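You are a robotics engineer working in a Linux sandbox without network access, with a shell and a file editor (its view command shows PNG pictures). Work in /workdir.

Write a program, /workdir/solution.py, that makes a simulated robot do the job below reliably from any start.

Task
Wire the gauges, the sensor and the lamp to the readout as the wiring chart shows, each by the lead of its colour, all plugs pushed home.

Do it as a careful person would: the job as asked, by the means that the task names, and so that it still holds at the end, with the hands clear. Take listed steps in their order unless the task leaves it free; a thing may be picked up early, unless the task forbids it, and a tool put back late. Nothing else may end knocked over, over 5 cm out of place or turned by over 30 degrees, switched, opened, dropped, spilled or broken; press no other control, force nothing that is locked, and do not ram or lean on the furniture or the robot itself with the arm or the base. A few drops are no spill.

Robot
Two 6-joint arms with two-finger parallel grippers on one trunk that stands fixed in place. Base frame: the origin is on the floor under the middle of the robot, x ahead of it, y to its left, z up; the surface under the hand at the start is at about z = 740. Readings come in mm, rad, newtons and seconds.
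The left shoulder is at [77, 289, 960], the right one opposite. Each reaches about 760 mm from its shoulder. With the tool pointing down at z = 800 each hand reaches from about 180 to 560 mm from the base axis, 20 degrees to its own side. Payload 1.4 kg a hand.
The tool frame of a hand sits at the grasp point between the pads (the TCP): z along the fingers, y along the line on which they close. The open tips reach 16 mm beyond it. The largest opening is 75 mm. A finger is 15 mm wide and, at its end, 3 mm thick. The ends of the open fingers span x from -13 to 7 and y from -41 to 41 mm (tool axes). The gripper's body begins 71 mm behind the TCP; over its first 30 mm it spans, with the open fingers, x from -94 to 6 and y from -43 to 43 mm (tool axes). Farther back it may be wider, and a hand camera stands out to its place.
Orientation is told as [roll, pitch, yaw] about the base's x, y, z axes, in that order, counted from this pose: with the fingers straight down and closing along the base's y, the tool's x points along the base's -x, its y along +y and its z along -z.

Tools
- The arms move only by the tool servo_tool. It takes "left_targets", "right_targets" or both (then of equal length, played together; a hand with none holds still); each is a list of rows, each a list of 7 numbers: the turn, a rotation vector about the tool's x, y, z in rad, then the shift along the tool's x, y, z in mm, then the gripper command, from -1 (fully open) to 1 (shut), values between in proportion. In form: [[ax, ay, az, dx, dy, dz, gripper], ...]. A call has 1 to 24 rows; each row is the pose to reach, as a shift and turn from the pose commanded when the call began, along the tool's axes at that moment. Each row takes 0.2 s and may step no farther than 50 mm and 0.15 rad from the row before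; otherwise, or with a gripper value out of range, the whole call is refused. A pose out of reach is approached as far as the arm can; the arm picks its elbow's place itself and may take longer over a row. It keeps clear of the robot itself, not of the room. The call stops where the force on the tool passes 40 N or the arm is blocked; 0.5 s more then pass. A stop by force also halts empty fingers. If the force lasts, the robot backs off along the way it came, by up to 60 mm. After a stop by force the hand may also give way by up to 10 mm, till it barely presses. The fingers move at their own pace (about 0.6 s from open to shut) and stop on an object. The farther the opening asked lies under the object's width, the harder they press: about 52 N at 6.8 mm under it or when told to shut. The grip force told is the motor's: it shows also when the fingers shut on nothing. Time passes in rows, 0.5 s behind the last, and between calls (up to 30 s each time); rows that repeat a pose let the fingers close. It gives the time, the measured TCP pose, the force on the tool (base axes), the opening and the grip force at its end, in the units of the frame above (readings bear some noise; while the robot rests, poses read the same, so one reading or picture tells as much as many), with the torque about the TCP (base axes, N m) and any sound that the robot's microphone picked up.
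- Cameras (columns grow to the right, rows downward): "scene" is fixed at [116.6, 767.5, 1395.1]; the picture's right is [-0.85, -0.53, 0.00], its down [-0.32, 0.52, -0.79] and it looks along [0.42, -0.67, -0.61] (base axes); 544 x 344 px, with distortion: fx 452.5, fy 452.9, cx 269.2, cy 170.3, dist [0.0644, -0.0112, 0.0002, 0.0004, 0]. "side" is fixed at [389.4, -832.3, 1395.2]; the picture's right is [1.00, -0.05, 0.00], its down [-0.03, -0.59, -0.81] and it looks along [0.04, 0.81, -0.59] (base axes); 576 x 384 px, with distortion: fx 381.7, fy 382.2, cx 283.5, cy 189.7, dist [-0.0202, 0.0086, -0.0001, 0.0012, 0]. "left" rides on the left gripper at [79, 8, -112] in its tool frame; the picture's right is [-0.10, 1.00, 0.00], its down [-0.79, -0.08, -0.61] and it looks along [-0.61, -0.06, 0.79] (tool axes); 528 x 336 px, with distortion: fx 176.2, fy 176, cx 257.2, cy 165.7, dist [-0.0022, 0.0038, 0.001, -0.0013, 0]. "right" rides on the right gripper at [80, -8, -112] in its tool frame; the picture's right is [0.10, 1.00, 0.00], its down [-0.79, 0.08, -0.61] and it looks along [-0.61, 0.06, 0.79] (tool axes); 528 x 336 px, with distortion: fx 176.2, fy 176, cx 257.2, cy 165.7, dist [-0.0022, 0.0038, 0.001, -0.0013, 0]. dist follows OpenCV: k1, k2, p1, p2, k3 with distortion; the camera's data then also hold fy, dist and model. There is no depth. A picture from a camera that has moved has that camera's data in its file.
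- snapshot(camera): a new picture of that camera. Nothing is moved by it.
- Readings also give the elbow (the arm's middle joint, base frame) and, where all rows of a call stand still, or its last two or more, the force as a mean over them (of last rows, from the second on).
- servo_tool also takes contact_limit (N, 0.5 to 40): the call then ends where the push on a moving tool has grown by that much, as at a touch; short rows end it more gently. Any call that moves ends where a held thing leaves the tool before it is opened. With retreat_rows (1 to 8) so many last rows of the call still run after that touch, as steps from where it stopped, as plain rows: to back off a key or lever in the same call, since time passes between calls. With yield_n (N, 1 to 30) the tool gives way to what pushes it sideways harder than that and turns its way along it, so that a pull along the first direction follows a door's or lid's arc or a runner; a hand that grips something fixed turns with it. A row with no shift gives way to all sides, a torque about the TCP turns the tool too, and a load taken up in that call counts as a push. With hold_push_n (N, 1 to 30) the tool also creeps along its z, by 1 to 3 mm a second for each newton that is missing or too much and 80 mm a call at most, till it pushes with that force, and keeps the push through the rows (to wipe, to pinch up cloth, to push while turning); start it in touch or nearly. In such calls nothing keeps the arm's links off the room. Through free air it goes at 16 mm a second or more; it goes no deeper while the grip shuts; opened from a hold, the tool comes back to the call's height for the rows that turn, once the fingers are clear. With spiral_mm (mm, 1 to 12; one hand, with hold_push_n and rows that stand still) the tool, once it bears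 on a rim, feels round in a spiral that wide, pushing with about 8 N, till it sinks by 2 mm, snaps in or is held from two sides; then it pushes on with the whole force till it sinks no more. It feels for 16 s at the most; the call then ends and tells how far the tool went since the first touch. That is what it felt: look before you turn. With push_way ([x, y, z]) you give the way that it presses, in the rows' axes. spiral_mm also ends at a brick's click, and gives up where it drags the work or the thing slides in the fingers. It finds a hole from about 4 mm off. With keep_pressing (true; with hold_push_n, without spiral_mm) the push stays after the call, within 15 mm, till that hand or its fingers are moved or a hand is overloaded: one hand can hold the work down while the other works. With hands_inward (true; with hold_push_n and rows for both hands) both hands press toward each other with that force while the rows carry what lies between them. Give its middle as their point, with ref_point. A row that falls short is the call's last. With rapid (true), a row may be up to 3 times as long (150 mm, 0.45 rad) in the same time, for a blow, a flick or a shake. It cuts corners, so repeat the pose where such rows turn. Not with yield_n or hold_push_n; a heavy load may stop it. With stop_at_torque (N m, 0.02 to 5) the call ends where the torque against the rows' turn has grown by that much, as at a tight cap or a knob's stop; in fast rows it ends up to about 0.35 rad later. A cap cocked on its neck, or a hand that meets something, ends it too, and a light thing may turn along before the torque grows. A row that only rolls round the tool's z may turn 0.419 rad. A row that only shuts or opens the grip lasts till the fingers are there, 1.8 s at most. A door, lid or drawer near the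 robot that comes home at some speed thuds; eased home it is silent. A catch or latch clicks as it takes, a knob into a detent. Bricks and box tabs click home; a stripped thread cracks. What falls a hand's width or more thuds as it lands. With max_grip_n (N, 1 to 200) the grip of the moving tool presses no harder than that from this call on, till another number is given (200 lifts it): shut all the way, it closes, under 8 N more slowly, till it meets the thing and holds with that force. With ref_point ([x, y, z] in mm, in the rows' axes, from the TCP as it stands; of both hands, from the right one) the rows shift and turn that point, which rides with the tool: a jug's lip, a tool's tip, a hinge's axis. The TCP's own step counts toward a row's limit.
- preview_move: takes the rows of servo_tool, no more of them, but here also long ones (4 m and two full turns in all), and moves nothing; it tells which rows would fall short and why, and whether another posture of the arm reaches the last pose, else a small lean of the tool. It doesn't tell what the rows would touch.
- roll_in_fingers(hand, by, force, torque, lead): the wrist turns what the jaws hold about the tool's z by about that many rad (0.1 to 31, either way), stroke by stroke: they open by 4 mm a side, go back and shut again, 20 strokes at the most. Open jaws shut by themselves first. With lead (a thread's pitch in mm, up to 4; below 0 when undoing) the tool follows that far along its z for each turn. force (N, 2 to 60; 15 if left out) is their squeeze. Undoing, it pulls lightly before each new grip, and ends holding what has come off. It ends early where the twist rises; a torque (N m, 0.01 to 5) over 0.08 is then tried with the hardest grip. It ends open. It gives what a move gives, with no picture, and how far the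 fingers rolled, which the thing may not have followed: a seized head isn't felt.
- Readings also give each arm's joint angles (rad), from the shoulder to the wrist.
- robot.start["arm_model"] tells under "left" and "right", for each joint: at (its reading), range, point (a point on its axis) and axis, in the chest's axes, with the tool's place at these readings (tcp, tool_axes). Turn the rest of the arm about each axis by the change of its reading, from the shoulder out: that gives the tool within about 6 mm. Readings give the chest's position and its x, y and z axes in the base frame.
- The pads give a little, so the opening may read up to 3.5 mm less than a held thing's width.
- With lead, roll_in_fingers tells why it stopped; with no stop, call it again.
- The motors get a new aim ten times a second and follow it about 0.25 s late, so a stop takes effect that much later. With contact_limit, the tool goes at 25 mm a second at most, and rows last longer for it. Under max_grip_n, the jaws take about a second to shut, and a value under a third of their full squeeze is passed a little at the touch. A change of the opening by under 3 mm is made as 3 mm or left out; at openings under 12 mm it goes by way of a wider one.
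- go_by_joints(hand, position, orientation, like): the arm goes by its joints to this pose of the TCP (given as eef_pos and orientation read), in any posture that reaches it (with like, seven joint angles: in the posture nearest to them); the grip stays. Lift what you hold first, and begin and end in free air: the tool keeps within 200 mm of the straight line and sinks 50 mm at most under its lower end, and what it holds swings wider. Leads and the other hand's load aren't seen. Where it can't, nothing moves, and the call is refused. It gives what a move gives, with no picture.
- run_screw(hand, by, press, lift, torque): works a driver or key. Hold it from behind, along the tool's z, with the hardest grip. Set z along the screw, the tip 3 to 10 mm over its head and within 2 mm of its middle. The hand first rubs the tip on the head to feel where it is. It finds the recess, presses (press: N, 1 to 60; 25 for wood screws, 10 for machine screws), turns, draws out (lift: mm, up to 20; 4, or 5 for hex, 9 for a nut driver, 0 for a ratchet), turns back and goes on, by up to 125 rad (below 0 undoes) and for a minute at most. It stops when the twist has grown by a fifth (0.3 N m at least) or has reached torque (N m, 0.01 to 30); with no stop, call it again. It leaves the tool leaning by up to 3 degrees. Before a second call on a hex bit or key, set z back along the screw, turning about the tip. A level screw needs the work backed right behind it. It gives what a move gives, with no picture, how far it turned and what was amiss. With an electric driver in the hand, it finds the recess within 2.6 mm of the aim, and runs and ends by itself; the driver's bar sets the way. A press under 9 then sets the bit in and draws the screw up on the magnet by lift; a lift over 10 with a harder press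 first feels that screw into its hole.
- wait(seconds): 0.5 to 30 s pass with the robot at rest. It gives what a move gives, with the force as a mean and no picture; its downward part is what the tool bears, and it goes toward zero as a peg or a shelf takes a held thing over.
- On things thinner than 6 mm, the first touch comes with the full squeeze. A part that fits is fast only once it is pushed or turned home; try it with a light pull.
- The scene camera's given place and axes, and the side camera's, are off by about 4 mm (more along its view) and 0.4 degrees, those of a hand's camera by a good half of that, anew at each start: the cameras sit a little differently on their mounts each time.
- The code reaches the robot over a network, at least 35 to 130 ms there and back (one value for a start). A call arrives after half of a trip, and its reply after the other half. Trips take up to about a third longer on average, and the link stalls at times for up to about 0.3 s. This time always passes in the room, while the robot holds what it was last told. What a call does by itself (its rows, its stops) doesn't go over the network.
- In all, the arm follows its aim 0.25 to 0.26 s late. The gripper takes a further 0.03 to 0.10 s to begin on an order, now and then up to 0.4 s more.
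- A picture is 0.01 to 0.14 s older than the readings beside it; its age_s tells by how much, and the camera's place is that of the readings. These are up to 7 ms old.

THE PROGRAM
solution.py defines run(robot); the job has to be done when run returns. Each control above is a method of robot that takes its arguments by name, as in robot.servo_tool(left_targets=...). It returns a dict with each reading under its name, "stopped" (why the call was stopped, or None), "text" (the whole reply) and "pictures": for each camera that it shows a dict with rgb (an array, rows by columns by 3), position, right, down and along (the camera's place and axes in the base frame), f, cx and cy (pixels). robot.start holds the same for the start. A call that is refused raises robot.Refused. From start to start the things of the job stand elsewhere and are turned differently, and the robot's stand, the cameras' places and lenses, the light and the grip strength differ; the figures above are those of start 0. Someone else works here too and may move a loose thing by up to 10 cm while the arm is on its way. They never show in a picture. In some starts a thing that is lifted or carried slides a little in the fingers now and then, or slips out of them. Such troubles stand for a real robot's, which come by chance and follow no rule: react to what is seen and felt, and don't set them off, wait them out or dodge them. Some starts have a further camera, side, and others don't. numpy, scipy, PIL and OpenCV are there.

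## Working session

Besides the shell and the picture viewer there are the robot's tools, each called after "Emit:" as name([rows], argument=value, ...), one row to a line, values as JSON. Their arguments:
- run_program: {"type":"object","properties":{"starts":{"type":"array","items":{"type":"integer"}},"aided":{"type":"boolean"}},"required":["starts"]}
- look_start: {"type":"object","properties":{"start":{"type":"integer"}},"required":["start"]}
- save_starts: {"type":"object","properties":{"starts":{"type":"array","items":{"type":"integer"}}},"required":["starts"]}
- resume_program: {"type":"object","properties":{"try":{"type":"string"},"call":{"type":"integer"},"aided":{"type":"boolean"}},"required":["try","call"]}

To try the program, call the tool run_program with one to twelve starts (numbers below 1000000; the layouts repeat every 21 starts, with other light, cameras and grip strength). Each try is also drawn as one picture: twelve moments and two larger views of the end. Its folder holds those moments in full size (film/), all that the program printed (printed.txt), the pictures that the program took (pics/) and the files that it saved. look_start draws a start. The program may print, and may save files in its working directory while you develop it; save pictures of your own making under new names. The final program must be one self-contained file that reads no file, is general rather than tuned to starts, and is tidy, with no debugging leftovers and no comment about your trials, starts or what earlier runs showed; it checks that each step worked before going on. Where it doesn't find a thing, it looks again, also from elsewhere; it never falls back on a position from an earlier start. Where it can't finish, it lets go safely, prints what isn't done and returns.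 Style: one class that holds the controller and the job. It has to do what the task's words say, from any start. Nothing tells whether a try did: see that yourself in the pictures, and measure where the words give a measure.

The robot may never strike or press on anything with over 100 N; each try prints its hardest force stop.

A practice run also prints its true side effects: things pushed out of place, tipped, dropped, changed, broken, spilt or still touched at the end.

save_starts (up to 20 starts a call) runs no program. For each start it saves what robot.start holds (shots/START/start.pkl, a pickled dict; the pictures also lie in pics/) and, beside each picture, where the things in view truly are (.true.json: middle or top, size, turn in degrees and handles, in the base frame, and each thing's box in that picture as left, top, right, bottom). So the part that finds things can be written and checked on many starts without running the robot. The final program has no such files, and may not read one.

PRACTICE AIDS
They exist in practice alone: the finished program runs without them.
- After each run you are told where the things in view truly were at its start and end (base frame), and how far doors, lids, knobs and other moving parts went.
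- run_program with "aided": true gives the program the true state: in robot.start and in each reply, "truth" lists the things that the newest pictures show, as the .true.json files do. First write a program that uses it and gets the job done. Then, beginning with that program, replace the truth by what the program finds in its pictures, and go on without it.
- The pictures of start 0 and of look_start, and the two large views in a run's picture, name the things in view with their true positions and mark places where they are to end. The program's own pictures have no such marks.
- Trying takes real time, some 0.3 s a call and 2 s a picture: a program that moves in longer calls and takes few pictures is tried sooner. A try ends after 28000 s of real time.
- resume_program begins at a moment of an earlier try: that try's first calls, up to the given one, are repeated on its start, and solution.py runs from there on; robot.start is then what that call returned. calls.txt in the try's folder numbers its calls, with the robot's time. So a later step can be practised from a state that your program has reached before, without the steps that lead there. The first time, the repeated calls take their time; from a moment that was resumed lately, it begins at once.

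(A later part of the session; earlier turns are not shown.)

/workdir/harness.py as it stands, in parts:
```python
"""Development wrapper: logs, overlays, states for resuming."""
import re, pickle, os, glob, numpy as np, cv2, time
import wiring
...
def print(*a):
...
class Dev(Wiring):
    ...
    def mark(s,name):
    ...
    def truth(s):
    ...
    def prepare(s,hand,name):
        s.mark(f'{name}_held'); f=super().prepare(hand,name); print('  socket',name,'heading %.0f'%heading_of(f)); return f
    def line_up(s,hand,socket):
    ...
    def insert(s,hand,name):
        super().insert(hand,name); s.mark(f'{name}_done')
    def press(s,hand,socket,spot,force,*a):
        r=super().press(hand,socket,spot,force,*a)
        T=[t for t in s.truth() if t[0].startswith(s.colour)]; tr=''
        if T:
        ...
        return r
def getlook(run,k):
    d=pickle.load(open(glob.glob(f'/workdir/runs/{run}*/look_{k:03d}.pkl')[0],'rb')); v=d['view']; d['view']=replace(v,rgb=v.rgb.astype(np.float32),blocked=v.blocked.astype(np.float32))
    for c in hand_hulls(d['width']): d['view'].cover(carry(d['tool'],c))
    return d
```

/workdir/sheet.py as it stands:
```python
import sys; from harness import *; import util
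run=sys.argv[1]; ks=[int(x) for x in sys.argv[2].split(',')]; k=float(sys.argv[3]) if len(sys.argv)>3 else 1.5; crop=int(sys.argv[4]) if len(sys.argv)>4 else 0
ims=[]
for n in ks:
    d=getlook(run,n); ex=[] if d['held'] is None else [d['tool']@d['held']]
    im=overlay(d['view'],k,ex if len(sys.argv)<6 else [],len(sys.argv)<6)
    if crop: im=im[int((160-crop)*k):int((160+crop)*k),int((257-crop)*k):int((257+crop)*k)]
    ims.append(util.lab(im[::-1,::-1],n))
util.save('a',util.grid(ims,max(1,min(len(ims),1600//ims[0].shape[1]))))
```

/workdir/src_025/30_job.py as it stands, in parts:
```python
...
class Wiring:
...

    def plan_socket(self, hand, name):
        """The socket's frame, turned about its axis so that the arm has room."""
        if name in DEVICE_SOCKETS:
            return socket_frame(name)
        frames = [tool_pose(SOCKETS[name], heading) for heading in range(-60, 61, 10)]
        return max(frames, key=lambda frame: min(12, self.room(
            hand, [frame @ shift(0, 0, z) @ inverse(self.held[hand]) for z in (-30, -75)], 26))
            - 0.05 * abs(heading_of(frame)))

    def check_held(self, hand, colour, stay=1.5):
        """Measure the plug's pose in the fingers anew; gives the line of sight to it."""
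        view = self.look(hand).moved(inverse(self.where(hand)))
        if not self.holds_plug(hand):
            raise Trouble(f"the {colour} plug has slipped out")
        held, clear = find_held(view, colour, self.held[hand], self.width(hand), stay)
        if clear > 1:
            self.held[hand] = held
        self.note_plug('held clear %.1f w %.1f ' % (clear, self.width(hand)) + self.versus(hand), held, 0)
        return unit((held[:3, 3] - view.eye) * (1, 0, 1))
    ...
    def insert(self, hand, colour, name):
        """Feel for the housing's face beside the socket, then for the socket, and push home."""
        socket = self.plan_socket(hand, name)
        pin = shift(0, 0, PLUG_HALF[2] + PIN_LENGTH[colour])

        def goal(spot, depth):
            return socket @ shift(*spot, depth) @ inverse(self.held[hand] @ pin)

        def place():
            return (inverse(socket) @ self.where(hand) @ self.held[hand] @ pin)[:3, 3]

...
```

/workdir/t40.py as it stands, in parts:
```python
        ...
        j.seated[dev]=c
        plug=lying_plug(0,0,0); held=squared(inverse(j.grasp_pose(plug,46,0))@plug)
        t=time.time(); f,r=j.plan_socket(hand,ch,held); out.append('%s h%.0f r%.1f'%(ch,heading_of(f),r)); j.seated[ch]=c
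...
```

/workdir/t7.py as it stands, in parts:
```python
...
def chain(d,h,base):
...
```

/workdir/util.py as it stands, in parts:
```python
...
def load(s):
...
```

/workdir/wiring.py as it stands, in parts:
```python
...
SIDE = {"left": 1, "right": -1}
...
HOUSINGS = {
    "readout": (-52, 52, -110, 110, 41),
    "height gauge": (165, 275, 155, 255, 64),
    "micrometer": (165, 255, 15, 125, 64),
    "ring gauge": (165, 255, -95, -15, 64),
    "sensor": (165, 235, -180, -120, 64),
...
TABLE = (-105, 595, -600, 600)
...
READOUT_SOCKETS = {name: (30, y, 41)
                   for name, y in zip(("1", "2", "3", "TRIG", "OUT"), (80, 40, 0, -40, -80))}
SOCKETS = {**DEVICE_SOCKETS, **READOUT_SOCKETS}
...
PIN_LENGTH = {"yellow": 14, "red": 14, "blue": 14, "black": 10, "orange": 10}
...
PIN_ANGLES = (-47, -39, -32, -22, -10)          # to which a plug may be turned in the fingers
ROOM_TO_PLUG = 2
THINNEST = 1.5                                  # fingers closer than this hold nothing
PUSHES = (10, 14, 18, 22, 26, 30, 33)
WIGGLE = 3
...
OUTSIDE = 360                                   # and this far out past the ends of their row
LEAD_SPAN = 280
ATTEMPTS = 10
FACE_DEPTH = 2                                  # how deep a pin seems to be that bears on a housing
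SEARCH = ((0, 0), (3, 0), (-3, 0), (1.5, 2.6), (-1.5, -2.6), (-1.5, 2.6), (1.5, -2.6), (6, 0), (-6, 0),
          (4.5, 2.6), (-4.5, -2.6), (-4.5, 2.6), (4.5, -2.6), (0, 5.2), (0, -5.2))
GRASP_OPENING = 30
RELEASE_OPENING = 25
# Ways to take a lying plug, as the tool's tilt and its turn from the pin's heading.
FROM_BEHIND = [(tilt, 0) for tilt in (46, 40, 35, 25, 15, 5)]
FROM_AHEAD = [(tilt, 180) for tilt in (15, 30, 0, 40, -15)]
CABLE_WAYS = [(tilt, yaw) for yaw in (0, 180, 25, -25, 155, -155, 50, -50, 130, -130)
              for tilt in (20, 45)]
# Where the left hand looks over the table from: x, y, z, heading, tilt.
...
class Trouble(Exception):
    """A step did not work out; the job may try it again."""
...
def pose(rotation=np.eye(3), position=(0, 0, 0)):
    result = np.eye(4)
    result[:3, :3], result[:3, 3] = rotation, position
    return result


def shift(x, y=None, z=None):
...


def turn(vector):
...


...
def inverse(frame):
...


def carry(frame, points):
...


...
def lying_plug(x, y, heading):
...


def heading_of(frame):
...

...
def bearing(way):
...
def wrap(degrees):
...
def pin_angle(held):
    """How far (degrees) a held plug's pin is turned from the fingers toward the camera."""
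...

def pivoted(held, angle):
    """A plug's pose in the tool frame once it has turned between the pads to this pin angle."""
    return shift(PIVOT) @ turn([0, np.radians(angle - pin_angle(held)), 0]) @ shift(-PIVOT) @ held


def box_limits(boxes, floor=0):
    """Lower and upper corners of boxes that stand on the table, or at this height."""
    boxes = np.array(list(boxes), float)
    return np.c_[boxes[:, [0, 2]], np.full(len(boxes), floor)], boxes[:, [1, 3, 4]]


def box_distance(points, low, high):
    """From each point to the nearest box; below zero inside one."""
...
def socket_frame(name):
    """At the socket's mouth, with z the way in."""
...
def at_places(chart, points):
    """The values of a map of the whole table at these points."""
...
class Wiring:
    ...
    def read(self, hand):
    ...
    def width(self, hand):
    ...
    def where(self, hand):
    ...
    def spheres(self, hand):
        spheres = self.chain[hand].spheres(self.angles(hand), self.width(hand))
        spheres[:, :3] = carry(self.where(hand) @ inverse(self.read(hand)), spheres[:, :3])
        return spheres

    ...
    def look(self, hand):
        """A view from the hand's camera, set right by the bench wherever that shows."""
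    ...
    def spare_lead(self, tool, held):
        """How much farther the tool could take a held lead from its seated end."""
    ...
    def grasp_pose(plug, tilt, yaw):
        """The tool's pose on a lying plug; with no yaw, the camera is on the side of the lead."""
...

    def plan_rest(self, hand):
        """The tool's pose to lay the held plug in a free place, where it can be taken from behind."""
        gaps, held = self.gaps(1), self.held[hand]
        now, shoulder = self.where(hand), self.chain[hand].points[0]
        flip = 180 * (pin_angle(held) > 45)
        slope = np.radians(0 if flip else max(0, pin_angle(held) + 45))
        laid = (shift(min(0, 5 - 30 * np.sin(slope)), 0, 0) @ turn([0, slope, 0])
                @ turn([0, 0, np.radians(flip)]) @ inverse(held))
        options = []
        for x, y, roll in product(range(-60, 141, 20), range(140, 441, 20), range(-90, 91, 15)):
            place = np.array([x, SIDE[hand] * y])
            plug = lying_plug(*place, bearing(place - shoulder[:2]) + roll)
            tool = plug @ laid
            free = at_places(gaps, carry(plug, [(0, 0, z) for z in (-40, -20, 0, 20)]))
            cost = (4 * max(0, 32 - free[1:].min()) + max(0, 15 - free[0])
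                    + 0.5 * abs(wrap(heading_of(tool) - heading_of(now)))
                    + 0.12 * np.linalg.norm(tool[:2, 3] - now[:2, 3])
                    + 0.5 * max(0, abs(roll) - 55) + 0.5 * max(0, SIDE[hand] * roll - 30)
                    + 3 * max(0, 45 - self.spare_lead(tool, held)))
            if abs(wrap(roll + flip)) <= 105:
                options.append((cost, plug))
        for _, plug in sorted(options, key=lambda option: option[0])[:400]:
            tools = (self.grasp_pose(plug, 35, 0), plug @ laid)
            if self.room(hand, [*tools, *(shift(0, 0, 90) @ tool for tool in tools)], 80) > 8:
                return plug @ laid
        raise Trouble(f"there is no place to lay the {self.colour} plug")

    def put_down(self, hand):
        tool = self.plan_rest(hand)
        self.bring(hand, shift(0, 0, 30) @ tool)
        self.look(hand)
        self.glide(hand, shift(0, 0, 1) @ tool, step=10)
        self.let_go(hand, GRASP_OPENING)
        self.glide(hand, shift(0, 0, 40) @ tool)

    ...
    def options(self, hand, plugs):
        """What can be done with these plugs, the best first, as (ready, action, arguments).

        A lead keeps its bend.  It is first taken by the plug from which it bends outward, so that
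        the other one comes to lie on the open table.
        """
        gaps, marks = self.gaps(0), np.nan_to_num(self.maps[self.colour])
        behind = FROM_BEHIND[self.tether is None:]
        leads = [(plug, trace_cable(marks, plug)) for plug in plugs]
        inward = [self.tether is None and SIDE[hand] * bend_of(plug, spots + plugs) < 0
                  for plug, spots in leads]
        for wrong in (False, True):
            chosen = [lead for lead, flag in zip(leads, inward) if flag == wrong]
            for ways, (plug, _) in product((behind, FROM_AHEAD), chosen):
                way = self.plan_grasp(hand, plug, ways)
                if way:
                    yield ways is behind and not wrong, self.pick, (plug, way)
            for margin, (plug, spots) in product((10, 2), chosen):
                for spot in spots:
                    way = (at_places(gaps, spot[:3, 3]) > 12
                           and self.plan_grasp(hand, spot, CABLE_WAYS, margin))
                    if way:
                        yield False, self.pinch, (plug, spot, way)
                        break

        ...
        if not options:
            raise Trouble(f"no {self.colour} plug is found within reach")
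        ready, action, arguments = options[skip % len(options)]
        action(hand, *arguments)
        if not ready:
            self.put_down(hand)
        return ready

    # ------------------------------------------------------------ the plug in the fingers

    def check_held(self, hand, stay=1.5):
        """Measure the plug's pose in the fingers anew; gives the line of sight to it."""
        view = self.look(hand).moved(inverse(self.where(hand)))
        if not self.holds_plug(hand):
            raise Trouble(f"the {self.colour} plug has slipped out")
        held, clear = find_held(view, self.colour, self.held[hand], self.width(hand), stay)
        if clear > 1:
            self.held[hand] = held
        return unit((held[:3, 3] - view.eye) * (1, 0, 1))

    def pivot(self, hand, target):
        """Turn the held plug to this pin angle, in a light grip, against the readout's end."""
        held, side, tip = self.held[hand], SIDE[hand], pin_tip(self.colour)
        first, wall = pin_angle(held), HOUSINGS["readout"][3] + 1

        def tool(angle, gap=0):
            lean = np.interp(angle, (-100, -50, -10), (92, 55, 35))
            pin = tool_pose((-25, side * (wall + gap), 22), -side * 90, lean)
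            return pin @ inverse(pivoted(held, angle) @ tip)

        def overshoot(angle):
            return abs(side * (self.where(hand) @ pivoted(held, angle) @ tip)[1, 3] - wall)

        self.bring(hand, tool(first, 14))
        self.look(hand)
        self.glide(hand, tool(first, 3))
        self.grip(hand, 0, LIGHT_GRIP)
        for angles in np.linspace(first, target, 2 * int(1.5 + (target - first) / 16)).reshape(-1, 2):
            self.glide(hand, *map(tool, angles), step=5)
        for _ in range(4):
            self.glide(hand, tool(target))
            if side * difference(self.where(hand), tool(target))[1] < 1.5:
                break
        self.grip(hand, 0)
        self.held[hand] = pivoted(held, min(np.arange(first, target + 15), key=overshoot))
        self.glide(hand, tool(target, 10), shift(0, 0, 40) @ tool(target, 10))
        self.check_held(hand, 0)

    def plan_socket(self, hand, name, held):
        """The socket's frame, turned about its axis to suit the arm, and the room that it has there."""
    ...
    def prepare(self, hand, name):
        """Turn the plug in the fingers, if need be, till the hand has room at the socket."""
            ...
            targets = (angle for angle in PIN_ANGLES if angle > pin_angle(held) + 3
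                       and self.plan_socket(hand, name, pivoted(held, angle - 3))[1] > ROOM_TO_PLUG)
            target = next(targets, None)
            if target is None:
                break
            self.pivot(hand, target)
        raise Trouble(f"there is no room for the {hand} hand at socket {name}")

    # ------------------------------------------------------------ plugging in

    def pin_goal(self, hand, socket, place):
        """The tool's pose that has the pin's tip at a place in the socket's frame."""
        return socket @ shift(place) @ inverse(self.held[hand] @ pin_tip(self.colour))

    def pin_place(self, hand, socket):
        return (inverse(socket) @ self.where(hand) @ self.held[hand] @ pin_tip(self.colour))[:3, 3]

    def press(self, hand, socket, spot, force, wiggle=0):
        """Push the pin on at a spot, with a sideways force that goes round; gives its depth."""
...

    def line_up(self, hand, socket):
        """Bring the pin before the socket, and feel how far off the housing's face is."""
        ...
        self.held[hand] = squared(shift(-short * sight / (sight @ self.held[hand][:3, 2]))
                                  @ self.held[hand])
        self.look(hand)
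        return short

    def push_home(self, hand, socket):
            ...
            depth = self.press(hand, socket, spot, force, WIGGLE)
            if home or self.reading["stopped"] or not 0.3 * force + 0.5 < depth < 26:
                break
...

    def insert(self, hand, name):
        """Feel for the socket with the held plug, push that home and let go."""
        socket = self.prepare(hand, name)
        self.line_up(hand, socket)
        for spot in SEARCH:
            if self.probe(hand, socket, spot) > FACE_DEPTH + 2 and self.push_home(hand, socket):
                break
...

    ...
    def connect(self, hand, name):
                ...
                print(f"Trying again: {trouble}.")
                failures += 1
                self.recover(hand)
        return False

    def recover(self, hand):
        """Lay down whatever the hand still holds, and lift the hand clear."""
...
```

View /workdir/v/a.png

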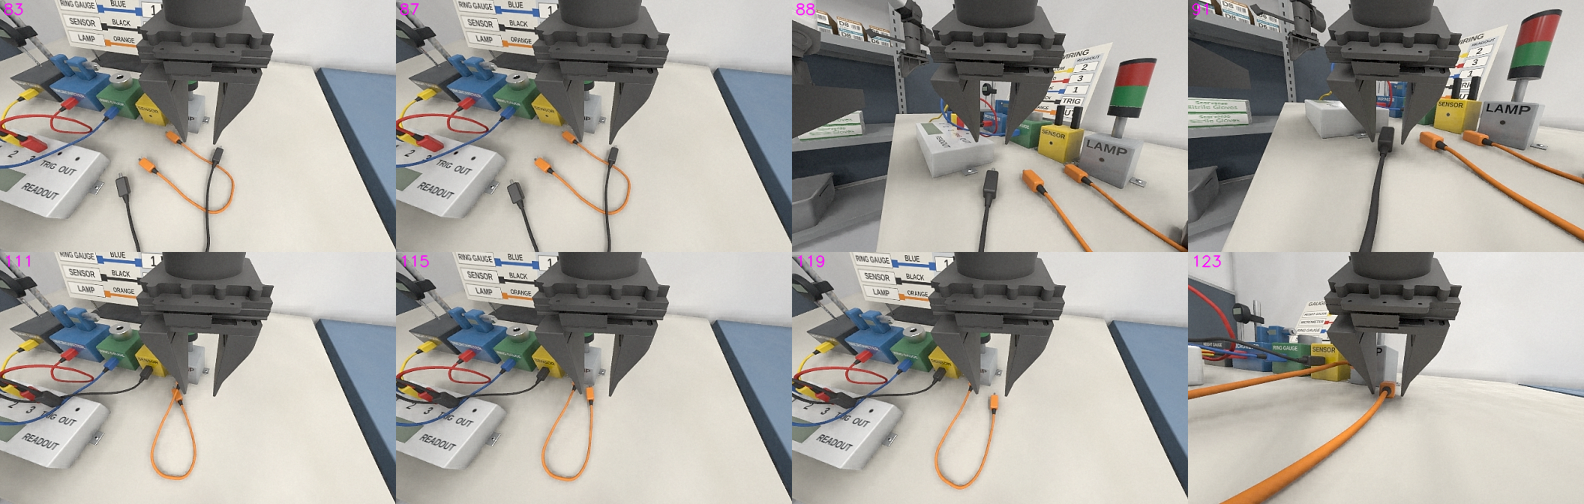

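```bash
cd /workdir; grep -n -B4 -A2 "STOP 711\|STOP 1084\|STOP 1097" runs/028_start12/log.txt | cut -c1-170; python3 sheet.py 028_start12 102,103,104,135,136,108 1 0
```

```text
305-  survey 102 0.92 [  99. -136.] h18; 0.87 [ 114. -287.] h-15;
306-  PINCH [  99. -136.] h18 at [  52. -146.] h8 (45, 25)
307-  look 103 right call 703 backing 154 corr [ 0.5 -1.1 -0.3] [0.1 0.  0.1] 
308-  look 104 right call 705 backing 134 corr [0.3 0.1 0.2] [ 0.2 -0.1  0.1] 
309:   STOP 711 stopped in row 1 (right hand): the force on the tool passed its limit at 40 N (the readings are from after the stop); the commanded pose is now the measur
310-Trying again: the fingers missed the black lead.
311-  look 105 right call 714 backing 177 corr [ 0.4  0.2 -0.1] [ 0.1 -0.   0.1] 
--
434-  survey 131 0.93 [ 112. -291.] h-21; 0.92 [  99. -136.] h18;
435-  PINCH [  99. -136.] h18 at [  52. -145.] h18 (45, 25)
436-  look 132 right call 1076 backing 157 corr [-0.2  0.2  0.1] [0.  0.1 0.4] 
437-  look 133 right call 1078 backing 118 corr [-0.  -0.2  0.2] [0.  0.1 0.2] 
438:   STOP 1084 stopped in row 1 (right hand): the force on the tool passed its limit at 40 N (the readings are from after the stop); the commanded pose is now the measu
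439-Trying again: the fingers missed the black lead.
440-  look 134 right call 1087 backing 173 corr [-0.2  0.9  0.2] [ 0.1 -0.1  0.2] 
441-  survey 134 0.92 [ 112. -291.] h-12; 0.90 [  96. -121.] h30;
442-  PINCH [  96. -121.] h30 at [  52. -140.] h20 (45, 0)
443-  look 135 right call 1089 backing 167 corr [-1.   0.8 -0.3] [-0.1 -0.1  0.2] 
444-  look 136 right call 1091 backing 152 corr [-0.2 -0.1 -0.1] [ 0.  -0.1  0.1] 
445:   STOP 1097 stopped in row 1 (right hand): the force on the tool passed its limit at 40 N (the readings are from after the stop); the commanded pose is now the measu
446-Trying again: the fingers missed the black lead.
447-  look 137 right call 1100 backing 167 corr [ 0.2  0.1 -0.1] [-0. -0. -0.] 
```

View /workdir/v/a.png

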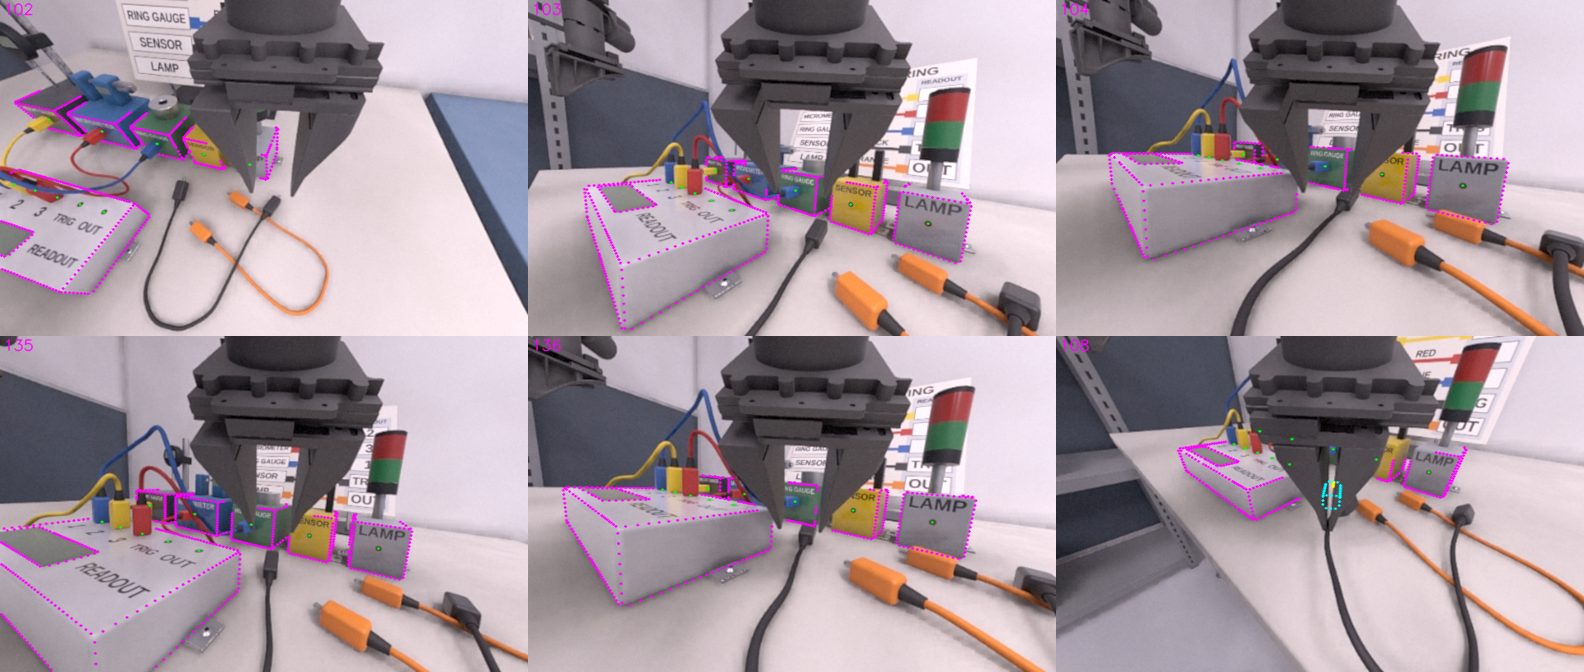

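```bash
cd /workdir; python3 - <<'E'
s=open('src/30_job.py').read()
def rep(a,b,cnt=1):
    global s
    assert s.count(a)>=1,a
    s=s.replace(a,b)
def cut(a,b,new):
    global s
    i=s.index(a); k=s.index(b,i); s=s[:i]+new+s[k:]
cut('    def plan_rest(','    def put_down(','''    def plan_rest(self, hand):
        """The tool's pose to lay the held plug in a free place, where it can be taken from behind."""
        gaps, held, side = self.gaps(1), self.held[hand], SIDE[hand]
        now, shoulder = self.where(hand), self.chain[hand].points[0]
        flip = 180 * (pin_angle(held) > 45)
        slope = np.radians(0 if flip else max(0, pin_angle(held) + 42))
        laid = (shift(min(0, 5 - 30 * np.sin(slope)), 0, 0) @ turn([0, slope, 0])
                @ turn([0, 0, np.radians(flip)]) @ inverse(held))
        options = []
        for x, y, roll in product(range(-40, 141, 20), range(160, 461, 20), range(-90, 91, 15)):
            place = np.array([x, side * y])
            plug = lying_plug(*place, bearing(place - shoulder[:2]) + roll)
            tool = plug @ laid
            free = at_places(gaps, carry(plug, [(0, 0, z) for z in (-40, -20, 0, 20)]))
            ahead, bend = carry(plug, [(0, 0, 50), (0, 0, -150)])
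            cost = (4 * max(0, 32 - free[1:].min()) + max(0, 15 - free[0])
                    + 0.3 * abs(wrap(heading_of(tool) - heading_of(now)))
                    + 0.15 * np.linalg.norm((x, y) - REST)
                    + 0.5 * max(0, abs(wrap(side * heading_of(plug) - 15)) - 20)
                    + 1.5 * max(0, 50 - box_distance(ahead, *box_limits(HOUSINGS.values())))
                    + max(0, TABLE[0] + 20 - bend[0]) + 3 * max(0, 45 - self.spare_lead(tool, held)))
            if abs(wrap(roll + flip)) <= 105:
                options.append((cost, plug))
        for _, plug in sorted(options, key=lambda option: option[0])[:400]:
            tools = (self.grasp_pose(plug, 15 if flip else 40, 0), plug @ laid)
            if self.room(hand, [*tools, *(shift(0, 0, 90) @ tool for tool in tools)], 60) > 8:
                return plug @ laid
        raise Trouble(f"there is no place to lay the {self.colour} plug")

''')
rep('''        behind = FROM_BEHIND[self.tether is None:]
''','''        fit = FOR_DEVICE if self.tether is None else FOR_READOUT
''')
rep("product((behind, FROM_AHEAD), chosen)","product((fit, FROM_BEHIND, FROM_AHEAD), chosen)")
rep("yield ways is behind and","yield ways is fit and")
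rep('''    def check_held(self, hand, stay=1.5):''','''    def check_held(self, hand):''')
rep("self.width(hand), stay)","self.width(hand))")
rep("if clear > 1:","if clear > 2:")
cut('    def pivot(','    # ------------------------------------------------------------ plugging in','''    def plan_socket(self, hand, name):
        """The socket's frame, turned about its axis and leant a little to give the arm room."""
        def room(frame):
            tools = [frame @ shift(0, 0, z) @ inverse(self.held[hand]) for z in (-16, -55)]
            return np.clip(self.room(hand, tools, RELEASE_OPENING), -1, 10)

        headings = np.arange(-195, 111, 5) if name in READOUT_SOCKETS else np.zeros(1)
        for lean in (0, 3, -3):
            frames = [turn([0, 0, np.radians(SIDE[hand] * heading)]) @ pose(socket_frame(name)[:3, :3])
                      for heading in headings]
            frames = [shift(SOCKETS[name]) @ frame @ turn([0, np.radians(lean), 0]) for frame in frames]
            rooms = np.array([room(frame) for frame in frames])
            rating = rooms + np.convolve(rooms, np.ones(5) / 5)[2:-2] - 9 * (headings < -90)
            if rooms.max() > ROOM_TO_PLUG:
                return frames[np.argmax(np.where(rooms > ROOM_TO_PLUG, rating, -np.inf))]
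        raise Trouble(f"there is no room for the {hand} hand at socket {name}")

''')
rep('''    # ------------------------------------------------------------ plugging in

''','')
rep("------------ the plug in the fingers","------------ plugging in")
rep('''                                  @ self.held[hand])
        self.look(hand)
        return short
''','''                                  @ self.held[hand])
        return short
''')
rep("not 0.3 * force + 0.5 < depth < 26","not FACE_DEPTH + 0.3 * force < depth < 27")
rep("socket = self.prepare(hand, name)","socket = self.plan_socket(hand, name)")
rep("> FACE_DEPTH + 2 and","> FACE_DEPTH + 1.2 and")
rep('''                failures += 1
                self.recover(hand)
''','''                failures = 0 if self.held[hand] is not None else failures + 1
                self.recover(hand)
''')
open('src/30_job.py','w').write(s)
s=open('src/00_head.py').read()
cut('PIVOT = ','ROOM_TO_PLUG','')
cut('def pivoted(','def box_limits','')
cut('SEARCH = ','GRASP_OPENING','''SEARCH = ((0, 0), (3, 0), (-3, 0), (1.5, 2.6), (-1.5, -2.6), (-1.5, 2.6), (1.5, -2.6), (6, 0), (-6, 0))
''')
rep("PUSHES = (10, 14, 18, 22, 26, 30, 33)","PUSHES = (10, 14, 18, 22, 26, 30)")
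rep("FROM_BEHIND = [(tilt, 0) for tilt in (46, 40, 35, 25, 15, 5)]","FOR_DEVICE = [(40, 0), (35, 0)]\nFOR_READOUT = [(47, 0), (44, 0)]\nFROM_BEHIND = [(tilt, 0) for tilt in (25, 15, 5)]")
rep("for tilt in (20, 45)]","for tilt in (20, 30, 8)]")
rep("LEAD_SPAN = 280","LEAD_SPAN = 280\nREST = np.array([100, 330])                     # the open table beside the instruments")
open('src/00_head.py','w').write(s)

s=open('harness.py').read()
cut('    def pivot(','    def line_up','''    def plan_socket(s,hand,name):
        s.mark(f'{name}_held'); f=super().plan_socket(hand,name); print('  socket',name,'heading %.0f'%heading_of(f),'lean %.0f'%np.degrees(np.arccos(min(1,f[:3,2]@socket_frame(name)[:3,2])))); return f
    def grip(s,hand,opening,*a):
        super().grip(hand,opening,*a)
        if opening==0: print('  grip w',s.width(hand))
    def watch(s):
        T=s.truth(); W=s.__dict__.setdefault('watched',{})
        for name,c in s.seated.items():
            fr=socket_frame(name); C=[t for t in T if t[0].startswith(c)]
            if not C: continue
            t=min(C,key=lambda t:np.linalg.norm(t[1]-carry(fr,(0,0,-16))))
            p=np.r_[carry(inverse(fr),t[1])+(0,0,16-(PIN_LENGTH[c]-12)/2),t[3]/3]
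            if np.linalg.norm(p[:3])>60: continue
            if name not in W or np.abs(W[name]-p).max()>1.2:
                W[name]=p; print('  WATCH',s.robot.n,name,p[:3].round(),t[3],[f.function for f in inspect.stack(0)[3:9] if f.filename.endswith('wiring.py')])
''')
rep("import re,","import inspect, re,")
rep("            return r\n        return call","            s._j.watch()\n            return r\n        return call")
rep('''        super().insert(hand,name); s.mark(f'{name}_done')''','''        super().insert(hand,name); s.mark(f'{name}_done')
    def let_go(s,hand,opening):
        if opening==RELEASE_OPENING and getattr(s,'target',None): s.seated[s.target]=s.colour; s.watch()
        super().let_go(hand,opening)''')
rep("s.mark(f'{name}_held'); f=","s.mark(f'{name}_held'); s.target=name; f=")
rep("def getlook","def pivoted(held,angle):\n    P=np.array([-5,0,2.5]); return shift(P)@turn([0,np.radians(angle-pin_angle(held)),0])@shift(-P)@held\ndef getlook")
open('harness.py','w').write(s)
import pickle,numpy as np
O=pickle.load(open('O.pkl','rb')); print(type(O),O[12],O[0])
E
sh build.sh; sed -i 's/f,r=j.plan_socket(hand,ch,held); out.append(.*)); j.seated/j.held={hand:held}; f=j.plan_socket(hand,ch); out.append("%s h%.0f %.2f"%(ch,heading_of(f),f[2,2])); j.seated/; s/plug,46,0/plug,44,0/' t40.py; python3 t40.py; grep -h "truly, at the start" -r runs/*/printed.txt | head -2
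```

```text
<class 'list'> [356.  82. 740.] [352, 30, 740]
0 3 h60 -1.00 2 h80 -1.00 1 h165 -1.00 TRIG h-60 -1.00 OUT h-70 -1.00 0.5s
2 3 h55 -1.00 2 h65 -1.00 1 h135 -1.00 TRIG h-65 -1.00 OUT h-75 -1.00 0.4s
9 3 h60 -1.00 2 h75 -1.00 1 h150 -1.00 TRIG h-55 -1.00 OUT h-70 -1.00 0.5s
12 3 h60 -1.00 2 h80 -1.00 1 h165 -1.00 TRIG h-60 -1.00 OUT h-70 -1.00 0.5s
16 3 h60 -1.00 2 h75 -1.00 1 h155 -1.00 TRIG h-70 -1.00 OUT h-75 -1.00 0.5s
19 3 h55 -1.00 2 h60 -1.00 1 h135 -1.00 TRIG h-55 -1.00 OUT h-75 -1.00 0.3s
```

```bash
cd /workdir && ls && wc -l src/*.py harness.py && cat build.sh && ls runs | tail -8
```

```text
Cs.pkl
O.pkl
__pycache__
ba.py
build.sh
cam.py
dev.py
fitrig.py
handfit.py
harness.py
heldset.pkl
kin.py
lg.py
lg.sh
lg2.py
maps.py
o1.txt
o2.txt
pics
replay.py
rig.pkl
runs
sheet.py
shots
show.py
solution.py
src
src_025
src_027
start0
t1.py
t10.py
t11.py
t12.py
t13.py
t14.py
t15.py
t16.py
t17.py
t18.py
t19.py
t2.py
t20.py
t21.py
t22.py
t23.py
t24.py
t3.py
t30.py
t31.py
t32.py
t33.py
t34.py
t35.py
t36.py
t37.py
t38.py
t39.py
t4.py
t40.py
t41.py
t42.py
t43.py
t5.py
t6.py
t7.out
t7.py
t8.py
t9.py
util.py
v
wiring.py
  337 src/00_head.py
  276 src/10_vision.py
  253 src/20_plugs.py
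  610 src/30_job.py
    4 src/40_run.py
  117 harness.py
 1597 total
#!/bin/sh
cd /workdir; cat src/*.py > wiring.py
025_start0
025_start2
026_start0
026_start12
027_start0
027_start21
028_start0
028_start12
```

```bash
cd /workdir && cat src/00_head.py
```

```text
"""Wire the gauges, the sensor and the lamp to the readout.

All planning is done in the bench frame: its origin is on the table under the middle of the
readout, x points at the instruments and z up.  Lengths are in mm, poses are 4 x 4 matrices.
A plug's frame sits in the middle of its body, with z along the pin and y across the fingers.
"""
from contextlib import suppress
from dataclasses import dataclass, replace
from itertools import islice, product

import cv2
import numpy as np
from scipy.spatial.transform import Rotation

HANDS = ("left", "right")
SIDE = {"left": 1, "right": -1}
JOINTS = [0, 1, 3, 4, 5, 6]                     # the readings carry one dummy joint
STIFFNESS = np.array([330e3, 400e3, 300e3, 16e3, 15e3, 15e3])      # N mm / rad
TABLE_HEIGHT = 740.0
FULL_OPENING = 75.0

# Housings as x0, x1, y0, y1, height.
HOUSINGS = {
    "readout": (-52, 52, -110, 110, 41),
    "height gauge": (165, 275, 155, 255, 64),
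    "micrometer": (165, 255, 15, 125, 64),
    "ring gauge": (165, 255, -95, -15, 64),
    "sensor": (165, 235, -180, -120, 64),
    "lamp": (165, 235, -265, -205, 64),
}
HOUSING_ROUNDING = 3.0
DISPLAY = (-42, -14, -22, 98)
# What stands on the housings, and the room that the chart takes.
FITTINGS = ((205, 268, 175, 235, 200), (205, 245, -15, 118, 112), (200, 252, -82, -28, 86),
            (202, 226, -176, -124, 110), (190, 236, -258, -212, 184))
CHART_ROOM = (310, 600, -215, 345, 330)
TABLE = (-105, 595, -600, 600)
SHELF = (-200, 162, -440, 440, 800, 875)        # the robot's own, in the base frame

DEVICE_SOCKETS = {name: (165, (box[2] + box[3]) / 2, 34)
                  for name, box in HOUSINGS.items() if name != "readout"}
READOUT_SOCKETS = {name: (30, y, 41)
                   for name, y in zip(("1", "2", "3", "TRIG", "OUT"), (80, 40, 0, -40, -80))}
SOCKETS = {**DEVICE_SOCKETS, **READOUT_SOCKETS}
WIDE_SOCKETS = ("sensor", "lamp", "TRIG", "OUT")

# The wiring chart, in an order that leaves each hand room beside the plugs that are already in.
WIRING = {"left": (("red", "micrometer", "3"), ("yellow", "height gauge", "2")),
          "right": (("blue", "ring gauge", "1"), ("black", "sensor", "TRIG"), ("orange", "lamp", "OUT"))}

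HUES = {"red": 2, "orange": 24.5, "yellow": 48, "blue": 221, "green": 135}
PIN_LENGTH = {"yellow": 14, "red": 14, "blue": 14, "black": 10, "orange": 10}
PLUG_HALF = np.array([8.0, 8.0, 16.0])
PLUG_ROUNDING = 3.0
PLUG_WIDTHS = (12.5, 21)                        # between the fingers, flat or on edge
SLEEVE_RADIUS = 5.0
FINGERTIPS = np.array([(5.5, 0, 16), (-6, 0, 16)])      # the corners of the fingers' ends
GRIP_POINT = np.array([-3.0, 0.0, 9.0])         # the middle of the pads' hold on a plug
LEAD_RADIUS = 2.5
HOVER = 65
ROOM_TO_PLUG = 2
THINNEST = 1.5                                  # fingers closer than this hold nothing
PUSHES = (10, 14, 18, 22, 26, 30)
WIGGLE = 3
BESIDE = (0, 9)
LANE = 70                                       # plugs are carried this side of the instruments
OUTSIDE = 360                                   # and this far out past the ends of their row
LEAD_SPAN = 280
REST = np.array([100, 330])                     # the open table beside the instruments
ATTEMPTS = 10
FACE_DEPTH = 2                                  # how deep a pin seems to be that bears on a housing
SEARCH = ((0, 0), (3, 0), (-3, 0), (1.5, 2.6), (-1.5, -2.6), (-1.5, 2.6), (1.5, -2.6), (6, 0), (-6, 0))
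GRASP_OPENING = 30
RELEASE_OPENING = 25
# Ways to take a lying plug, as the tool's tilt and its turn from the pin's heading.
FOR_DEVICE = [(40, 0), (35, 0)]
FOR_READOUT = [(47, 0), (44, 0)]
FROM_BEHIND = [(tilt, 0) for tilt in (25, 15, 5)]
FROM_AHEAD = [(tilt, 180) for tilt in (15, 30, 0, 40, -15)]
CABLE_WAYS = [(tilt, yaw) for yaw in (0, 180, 25, -25, 155, -155, 50, -50, 130, -130)
              for tilt in (20, 30, 8)]
# Where the left hand looks over the table from: x, y, z, heading, tilt.
VIEWPOINTS = ((70, 300, 150, -10, 0), (200, 370, 150, -10, 10), (-30, 250, 150, -40, -15),
              (60, 120, 200, -20, 10), (130, 430, 150, 30, 0), (260, 380, 170, -30, 35))
MAP_STEP = 2.5
MAP_SHAPE = (481, 281)
# Stretches of an open finger's outline as its camera sees it.
FINGER_EDGES = np.array([[(-21.2, 37.5, -3.7), (-7.5, 37.5, 12.9)],
                         [(-5, 37.5, 15.3), (3, 37.5, 16)], [(5, 41.2, 14), (5, 44.9, -6)]])


class Trouble(Exception):
    """A step did not work out; the job may try it again."""


# ---------------------------------------------------------------- geometry

def pose(rotation=np.eye(3), position=(0, 0, 0)):
    result = np.eye(4)
    result[:3, :3], result[:3, 3] = rotation, position
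    return result


def shift(x, y=None, z=None):
    return pose(position=x if y is None else (x, y, z))


def turn(vector):
    return pose(cv2.Rodrigues(np.asarray(vector, float))[0])


def screw(twist):
    """The pose for a shift (mm) and a rotation vector (rad), given as six numbers."""
    return shift(twist[:3]) @ turn(twist[3:])


def twist_of(frame):
    return np.r_[frame[:3, 3], cv2.Rodrigues(frame[:3, :3])[0].ravel()]


def inverse(frame):
    return pose(frame[:3, :3].T, -frame[:3, :3].T @ frame[:3, 3])


def carry(frame, points):
    return np.asarray(points, float) @ frame[:3, :3].T + frame[:3, 3]


def unit(vectors):
    return vectors / (np.linalg.norm(vectors, axis=-1, keepdims=True) + 1e-12)


def nearest_rotation(matrix):
    u, _, vt = np.linalg.svd(np.asarray(matrix, float))
    return u @ vt


def tool_pose(position, heading=0.0, tilt=0.0):
    """Fingers down, then leaning forward by tilt, the whole turned to heading (degrees)."""
    return (shift(position) @ turn([0, 0, np.radians(heading)])
            @ turn([0, np.radians(180 - tilt), 0]))


def lying_plug(x, y, heading):
    return tool_pose((x, y, PLUG_HALF[0]), heading, 90)


def heading_of(frame):
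    return np.degrees(np.arctan2(-frame[0, 1], frame[1, 1]))


def unrolled(plug):
    """The plug turned about its pin till its sides are upright."""
    return tool_pose(plug[:3, 3], bearing(plug[:2, 2]), np.degrees(np.arccos(-plug[2, 2])))


def bearing(way):
    return np.degrees(np.arctan2(way[1], way[0]))


def wrap(degrees):
    return (degrees + 180) % 360 - 180


def sizes(millimetres, degrees):
    """Six numbers to scale a twist by, from one or three lengths and one or three angles."""
    return np.r_[np.ones(3) * millimetres, np.radians(np.ones(3) * degrees)]


def nudge(frame, twist):
    """The frame shifted, and turned about its own origin, in the outer axes."""
    return pose(turn(twist[3:])[:3, :3] @ frame[:3, :3], frame[:3, 3] + twist[:3])


def difference(frame, other):
    """The nudge that takes `other` to `frame`."""
    return np.r_[frame[:3, 3] - other[:3, 3], twist_of(frame @ inverse(other))[3:]]


def between(start, end, millimetres, radians):
    """Poses on the straight way to `end`, no farther apart than this."""
    way = difference(end, start)
    count = int(max(np.linalg.norm(way[:3]) / millimetres, np.linalg.norm(way[3:]) / radians)) + 1
    return [nudge(start, way * k / count) for k in range(1, count + 1)]


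def pin_angle(held):
    """How far (degrees) a held plug's pin is turned from the fingers toward the camera."""
    return np.degrees(np.arctan2(held[0, 2], held[2, 2]))


def pin_tip(colour):
    return shift(0, 0, PLUG_HALF[2] + PIN_LENGTH[colour])


def bend_of(plug, others):
    """How far to a plug's left these other parts of its lead lie, in sum."""
    return sum(carry(inverse(plug), other[:3, 3])[1] for other in others)


def squared(held):
    """A plug's pose in the tool frame once the fingers have centred and aligned it."""
    return shift(held[0, 3], 0, held[2, 3]) @ turn([0, np.radians(pin_angle(held)), 0])


def box_limits(boxes, floor=0):
    """Lower and upper corners of boxes that stand on the table, or at this height."""
    boxes = np.array(list(boxes), float)
    return np.c_[boxes[:, [0, 2]], np.full(len(boxes), floor)], boxes[:, [1, 3, 4]]


def box_distance(points, low, high):
    """From each point to the nearest box; below zero inside one."""
    gap = np.maximum(low - points[..., None, :], points[..., None, :] - high)
    return (np.linalg.norm(np.maximum(gap, 0), axis=-1) + np.minimum(gap.max(-1), 0)).min(-1)


def hidden(points, eye, low, high):
    """Which points lie behind or inside one of the boxes, seen from the eye."""
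    way = (eye - points)[..., None, :] + 1e-9
    a, b = (low - points[..., None, :]) / way, (high - points[..., None, :]) / way
    enter, leave = np.minimum(a, b).max(-1), np.maximum(a, b).min(-1)
    return ((leave > np.maximum(enter, 0)) & (enter < 1)).any(-1)


def box_outline(centre, half, rounding, eye, spacing):
    """Points and directions on the edges that the eye sees of a rounded box.

    The third result tells which of them are on its silhouette.
    """
    points, ways, outer = [], [], []
    for axis in range(3):
        a, b = (axis + 1) % 3, (axis + 2) % 3
        reach = half[axis] - rounding - 0.5
        steps = np.linspace(-reach, reach, max(3, int(2 * reach / spacing)))
        for sign_a, sign_b in ((1, 1), (1, -1), (-1, 1), (-1, -1)):
            out = np.zeros(3)
            out[a], out[b] = sign_a, sign_b
            core = centre + out * (half - rounding)
            facing = (eye - core) * out
            seen = int(facing[a] > rounding) + int(facing[b] > rounding)
            if not seen:
                continue
            way = np.eye(3)[axis]
            normal = unit(out if seen == 2 else np.cross(way, eye - core))
            normal = normal * np.sign(normal @ out)
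            points += [core + rounding * normal + s * way for s in steps]
            ways += [way] * len(steps)
            outer += [seen == 1] * len(steps)
    return np.array(points), np.array(ways), np.array(outer)


def hand_spheres(opening):
    """Spheres (x, y, z, radius) that wrap the gripper and its camera, in the tool frame."""
    gap = opening / 2
    finger = [(2, 1.5, 13, 3.5), (-4, 1.5, 13, 3.5), (1, 3, 2, 6), (-12, 3, 1, 6), (-3, 6, -16, 10),
              (-23, 5, -16, 9), (-8, 10, -42, 15), (-42, 9, -38, 13), (-66, 8, -50, 10),
              (-87, 6, -58, 8)]
    fingers = [(x, side * (gap + y), z, r) for x, y, z, r in finger for side in (1, -1)]
    body = [(x, y, -76, 16) for x in (-10, -44, -78) for y in (-30, 0, 30)]
    body += [(-44, 0, z, 33) for z in (-105, -140, -175)]
    camera = [(x, 0, -120, 8) for x in (5, 25, 45, 62)] + [(86, 0, -120, 21)]
    return np.array(fingers + body + camera, float)


def hand_hulls(opening):
    """The corners of the two fingers and of their rail, in the tool frame."""
    finger = np.array([(7, 0, 16), (7, 4, 16), (-7, 0, 16), (-7, 4, 16), (6, 0, -62), (6, 28, -55),
                       (6, 28, -86), (-90, 0, -58), (-90, 22, -58)]) + (0, opening / 2, 0)
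    return finger, finger * (1, -1, 1), np.array(list(product((6, -90), (46, -46), (-57, -100))))


@dataclass
class Chain:
    """An arm's joints, as axes in space at the angles `rest`."""

    rest: np.ndarray
    limits: np.ndarray
    points: np.ndarray
    axes: np.ndarray
    tool: np.ndarray

    @classmethod
    def of(cls, model, chest):
        rest, limits, points, axes = (np.array(model[key], float)[JOINTS]
                                      for key in ("at", "range", "point", "axis"))
        tool = pose(nearest_rotation(np.transpose(model["tool_axes"])), model["tcp"])
        return cls(rest, limits, carry(chest, points), unit(axes) @ chest[:3, :3].T, chest @ tool)

    def links(self, angles):
        """The tool's pose, and each joint's point and axis."""
        frame, points, axes = np.eye(4), [], []
        for point, axis, angle in zip(self.points, self.axes, angles - self.rest):
            points.append(frame[:3, :3] @ point + frame[:3, 3])
            axes.append(frame[:3, :3] @ axis)
            rotation = cv2.Rodrigues(axis * angle)[0]
            frame = frame @ pose(rotation, point - rotation @ point)
        return frame @ self.tool, np.array(points), np.array(axes)

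    def jacobian(self, angles):
        tool, points, axes = self.links(angles)
        return tool, np.vstack([np.cross(axes, tool[:3, 3] - points).T, axes.T])

    def solve(self, goal, seed=None):
        """Joint angles for a tool pose, or None if the arm cannot take it."""
        if seed is None:
            offset = goal[:3, 3] - self.points[0]
            azimuth = np.arctan2(offset[1], offset[0])
            roll = (np.radians(heading_of(goal)) - azimuth + np.pi) % (2 * np.pi) - np.pi
            seed = np.array([azimuth * self.axes[0, 2], 0.7, 1.5, 0.5, np.pi / 2,
                             -np.clip(roll, -1.6, 1.6) * self.axes[0, 2]])
        weights = np.array([1, 1, 1, 200, 200, 200.0])
        angles = seed
        for _ in range(25):
            tool, jacobian = self.jacobian(angles)
            error = weights * difference(goal, tool)
            if np.abs(error).max() < 0.05:
                return angles
            jacobian = jacobian * weights[:, None]
            step = np.linalg.solve(jacobian.T @ jacobian + 25 * np.eye(6), jacobian.T @ error)
            angles = np.clip(angles + step * min(1, 0.5 / np.abs(step).max()), *self.limits.T)
        return None

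    def slack(self, angles):
        """How far (degrees) the nearest joint is from its stop."""
        return np.degrees(np.minimum(angles - self.limits[:, 0], self.limits[:, 1] - angles).min())

    def spheres(self, angles, opening):
        """Spheres round the hand, then the wrist and the forearm."""
        tool, points, axes = self.links(angles)
        hand = hand_spheres(opening)
        hand[:, :3] = carry(tool, hand[:, :3])
        arm = [(*(points[4] + 25 * axes[4]), 38), (*(points[3] + points[4]) / 2, 38)]
        arm += [(*(points[3] + s * (points[2] - points[3])), 42) for s in np.linspace(0, 1, 6)]
        return np.vstack([hand, arm])
```

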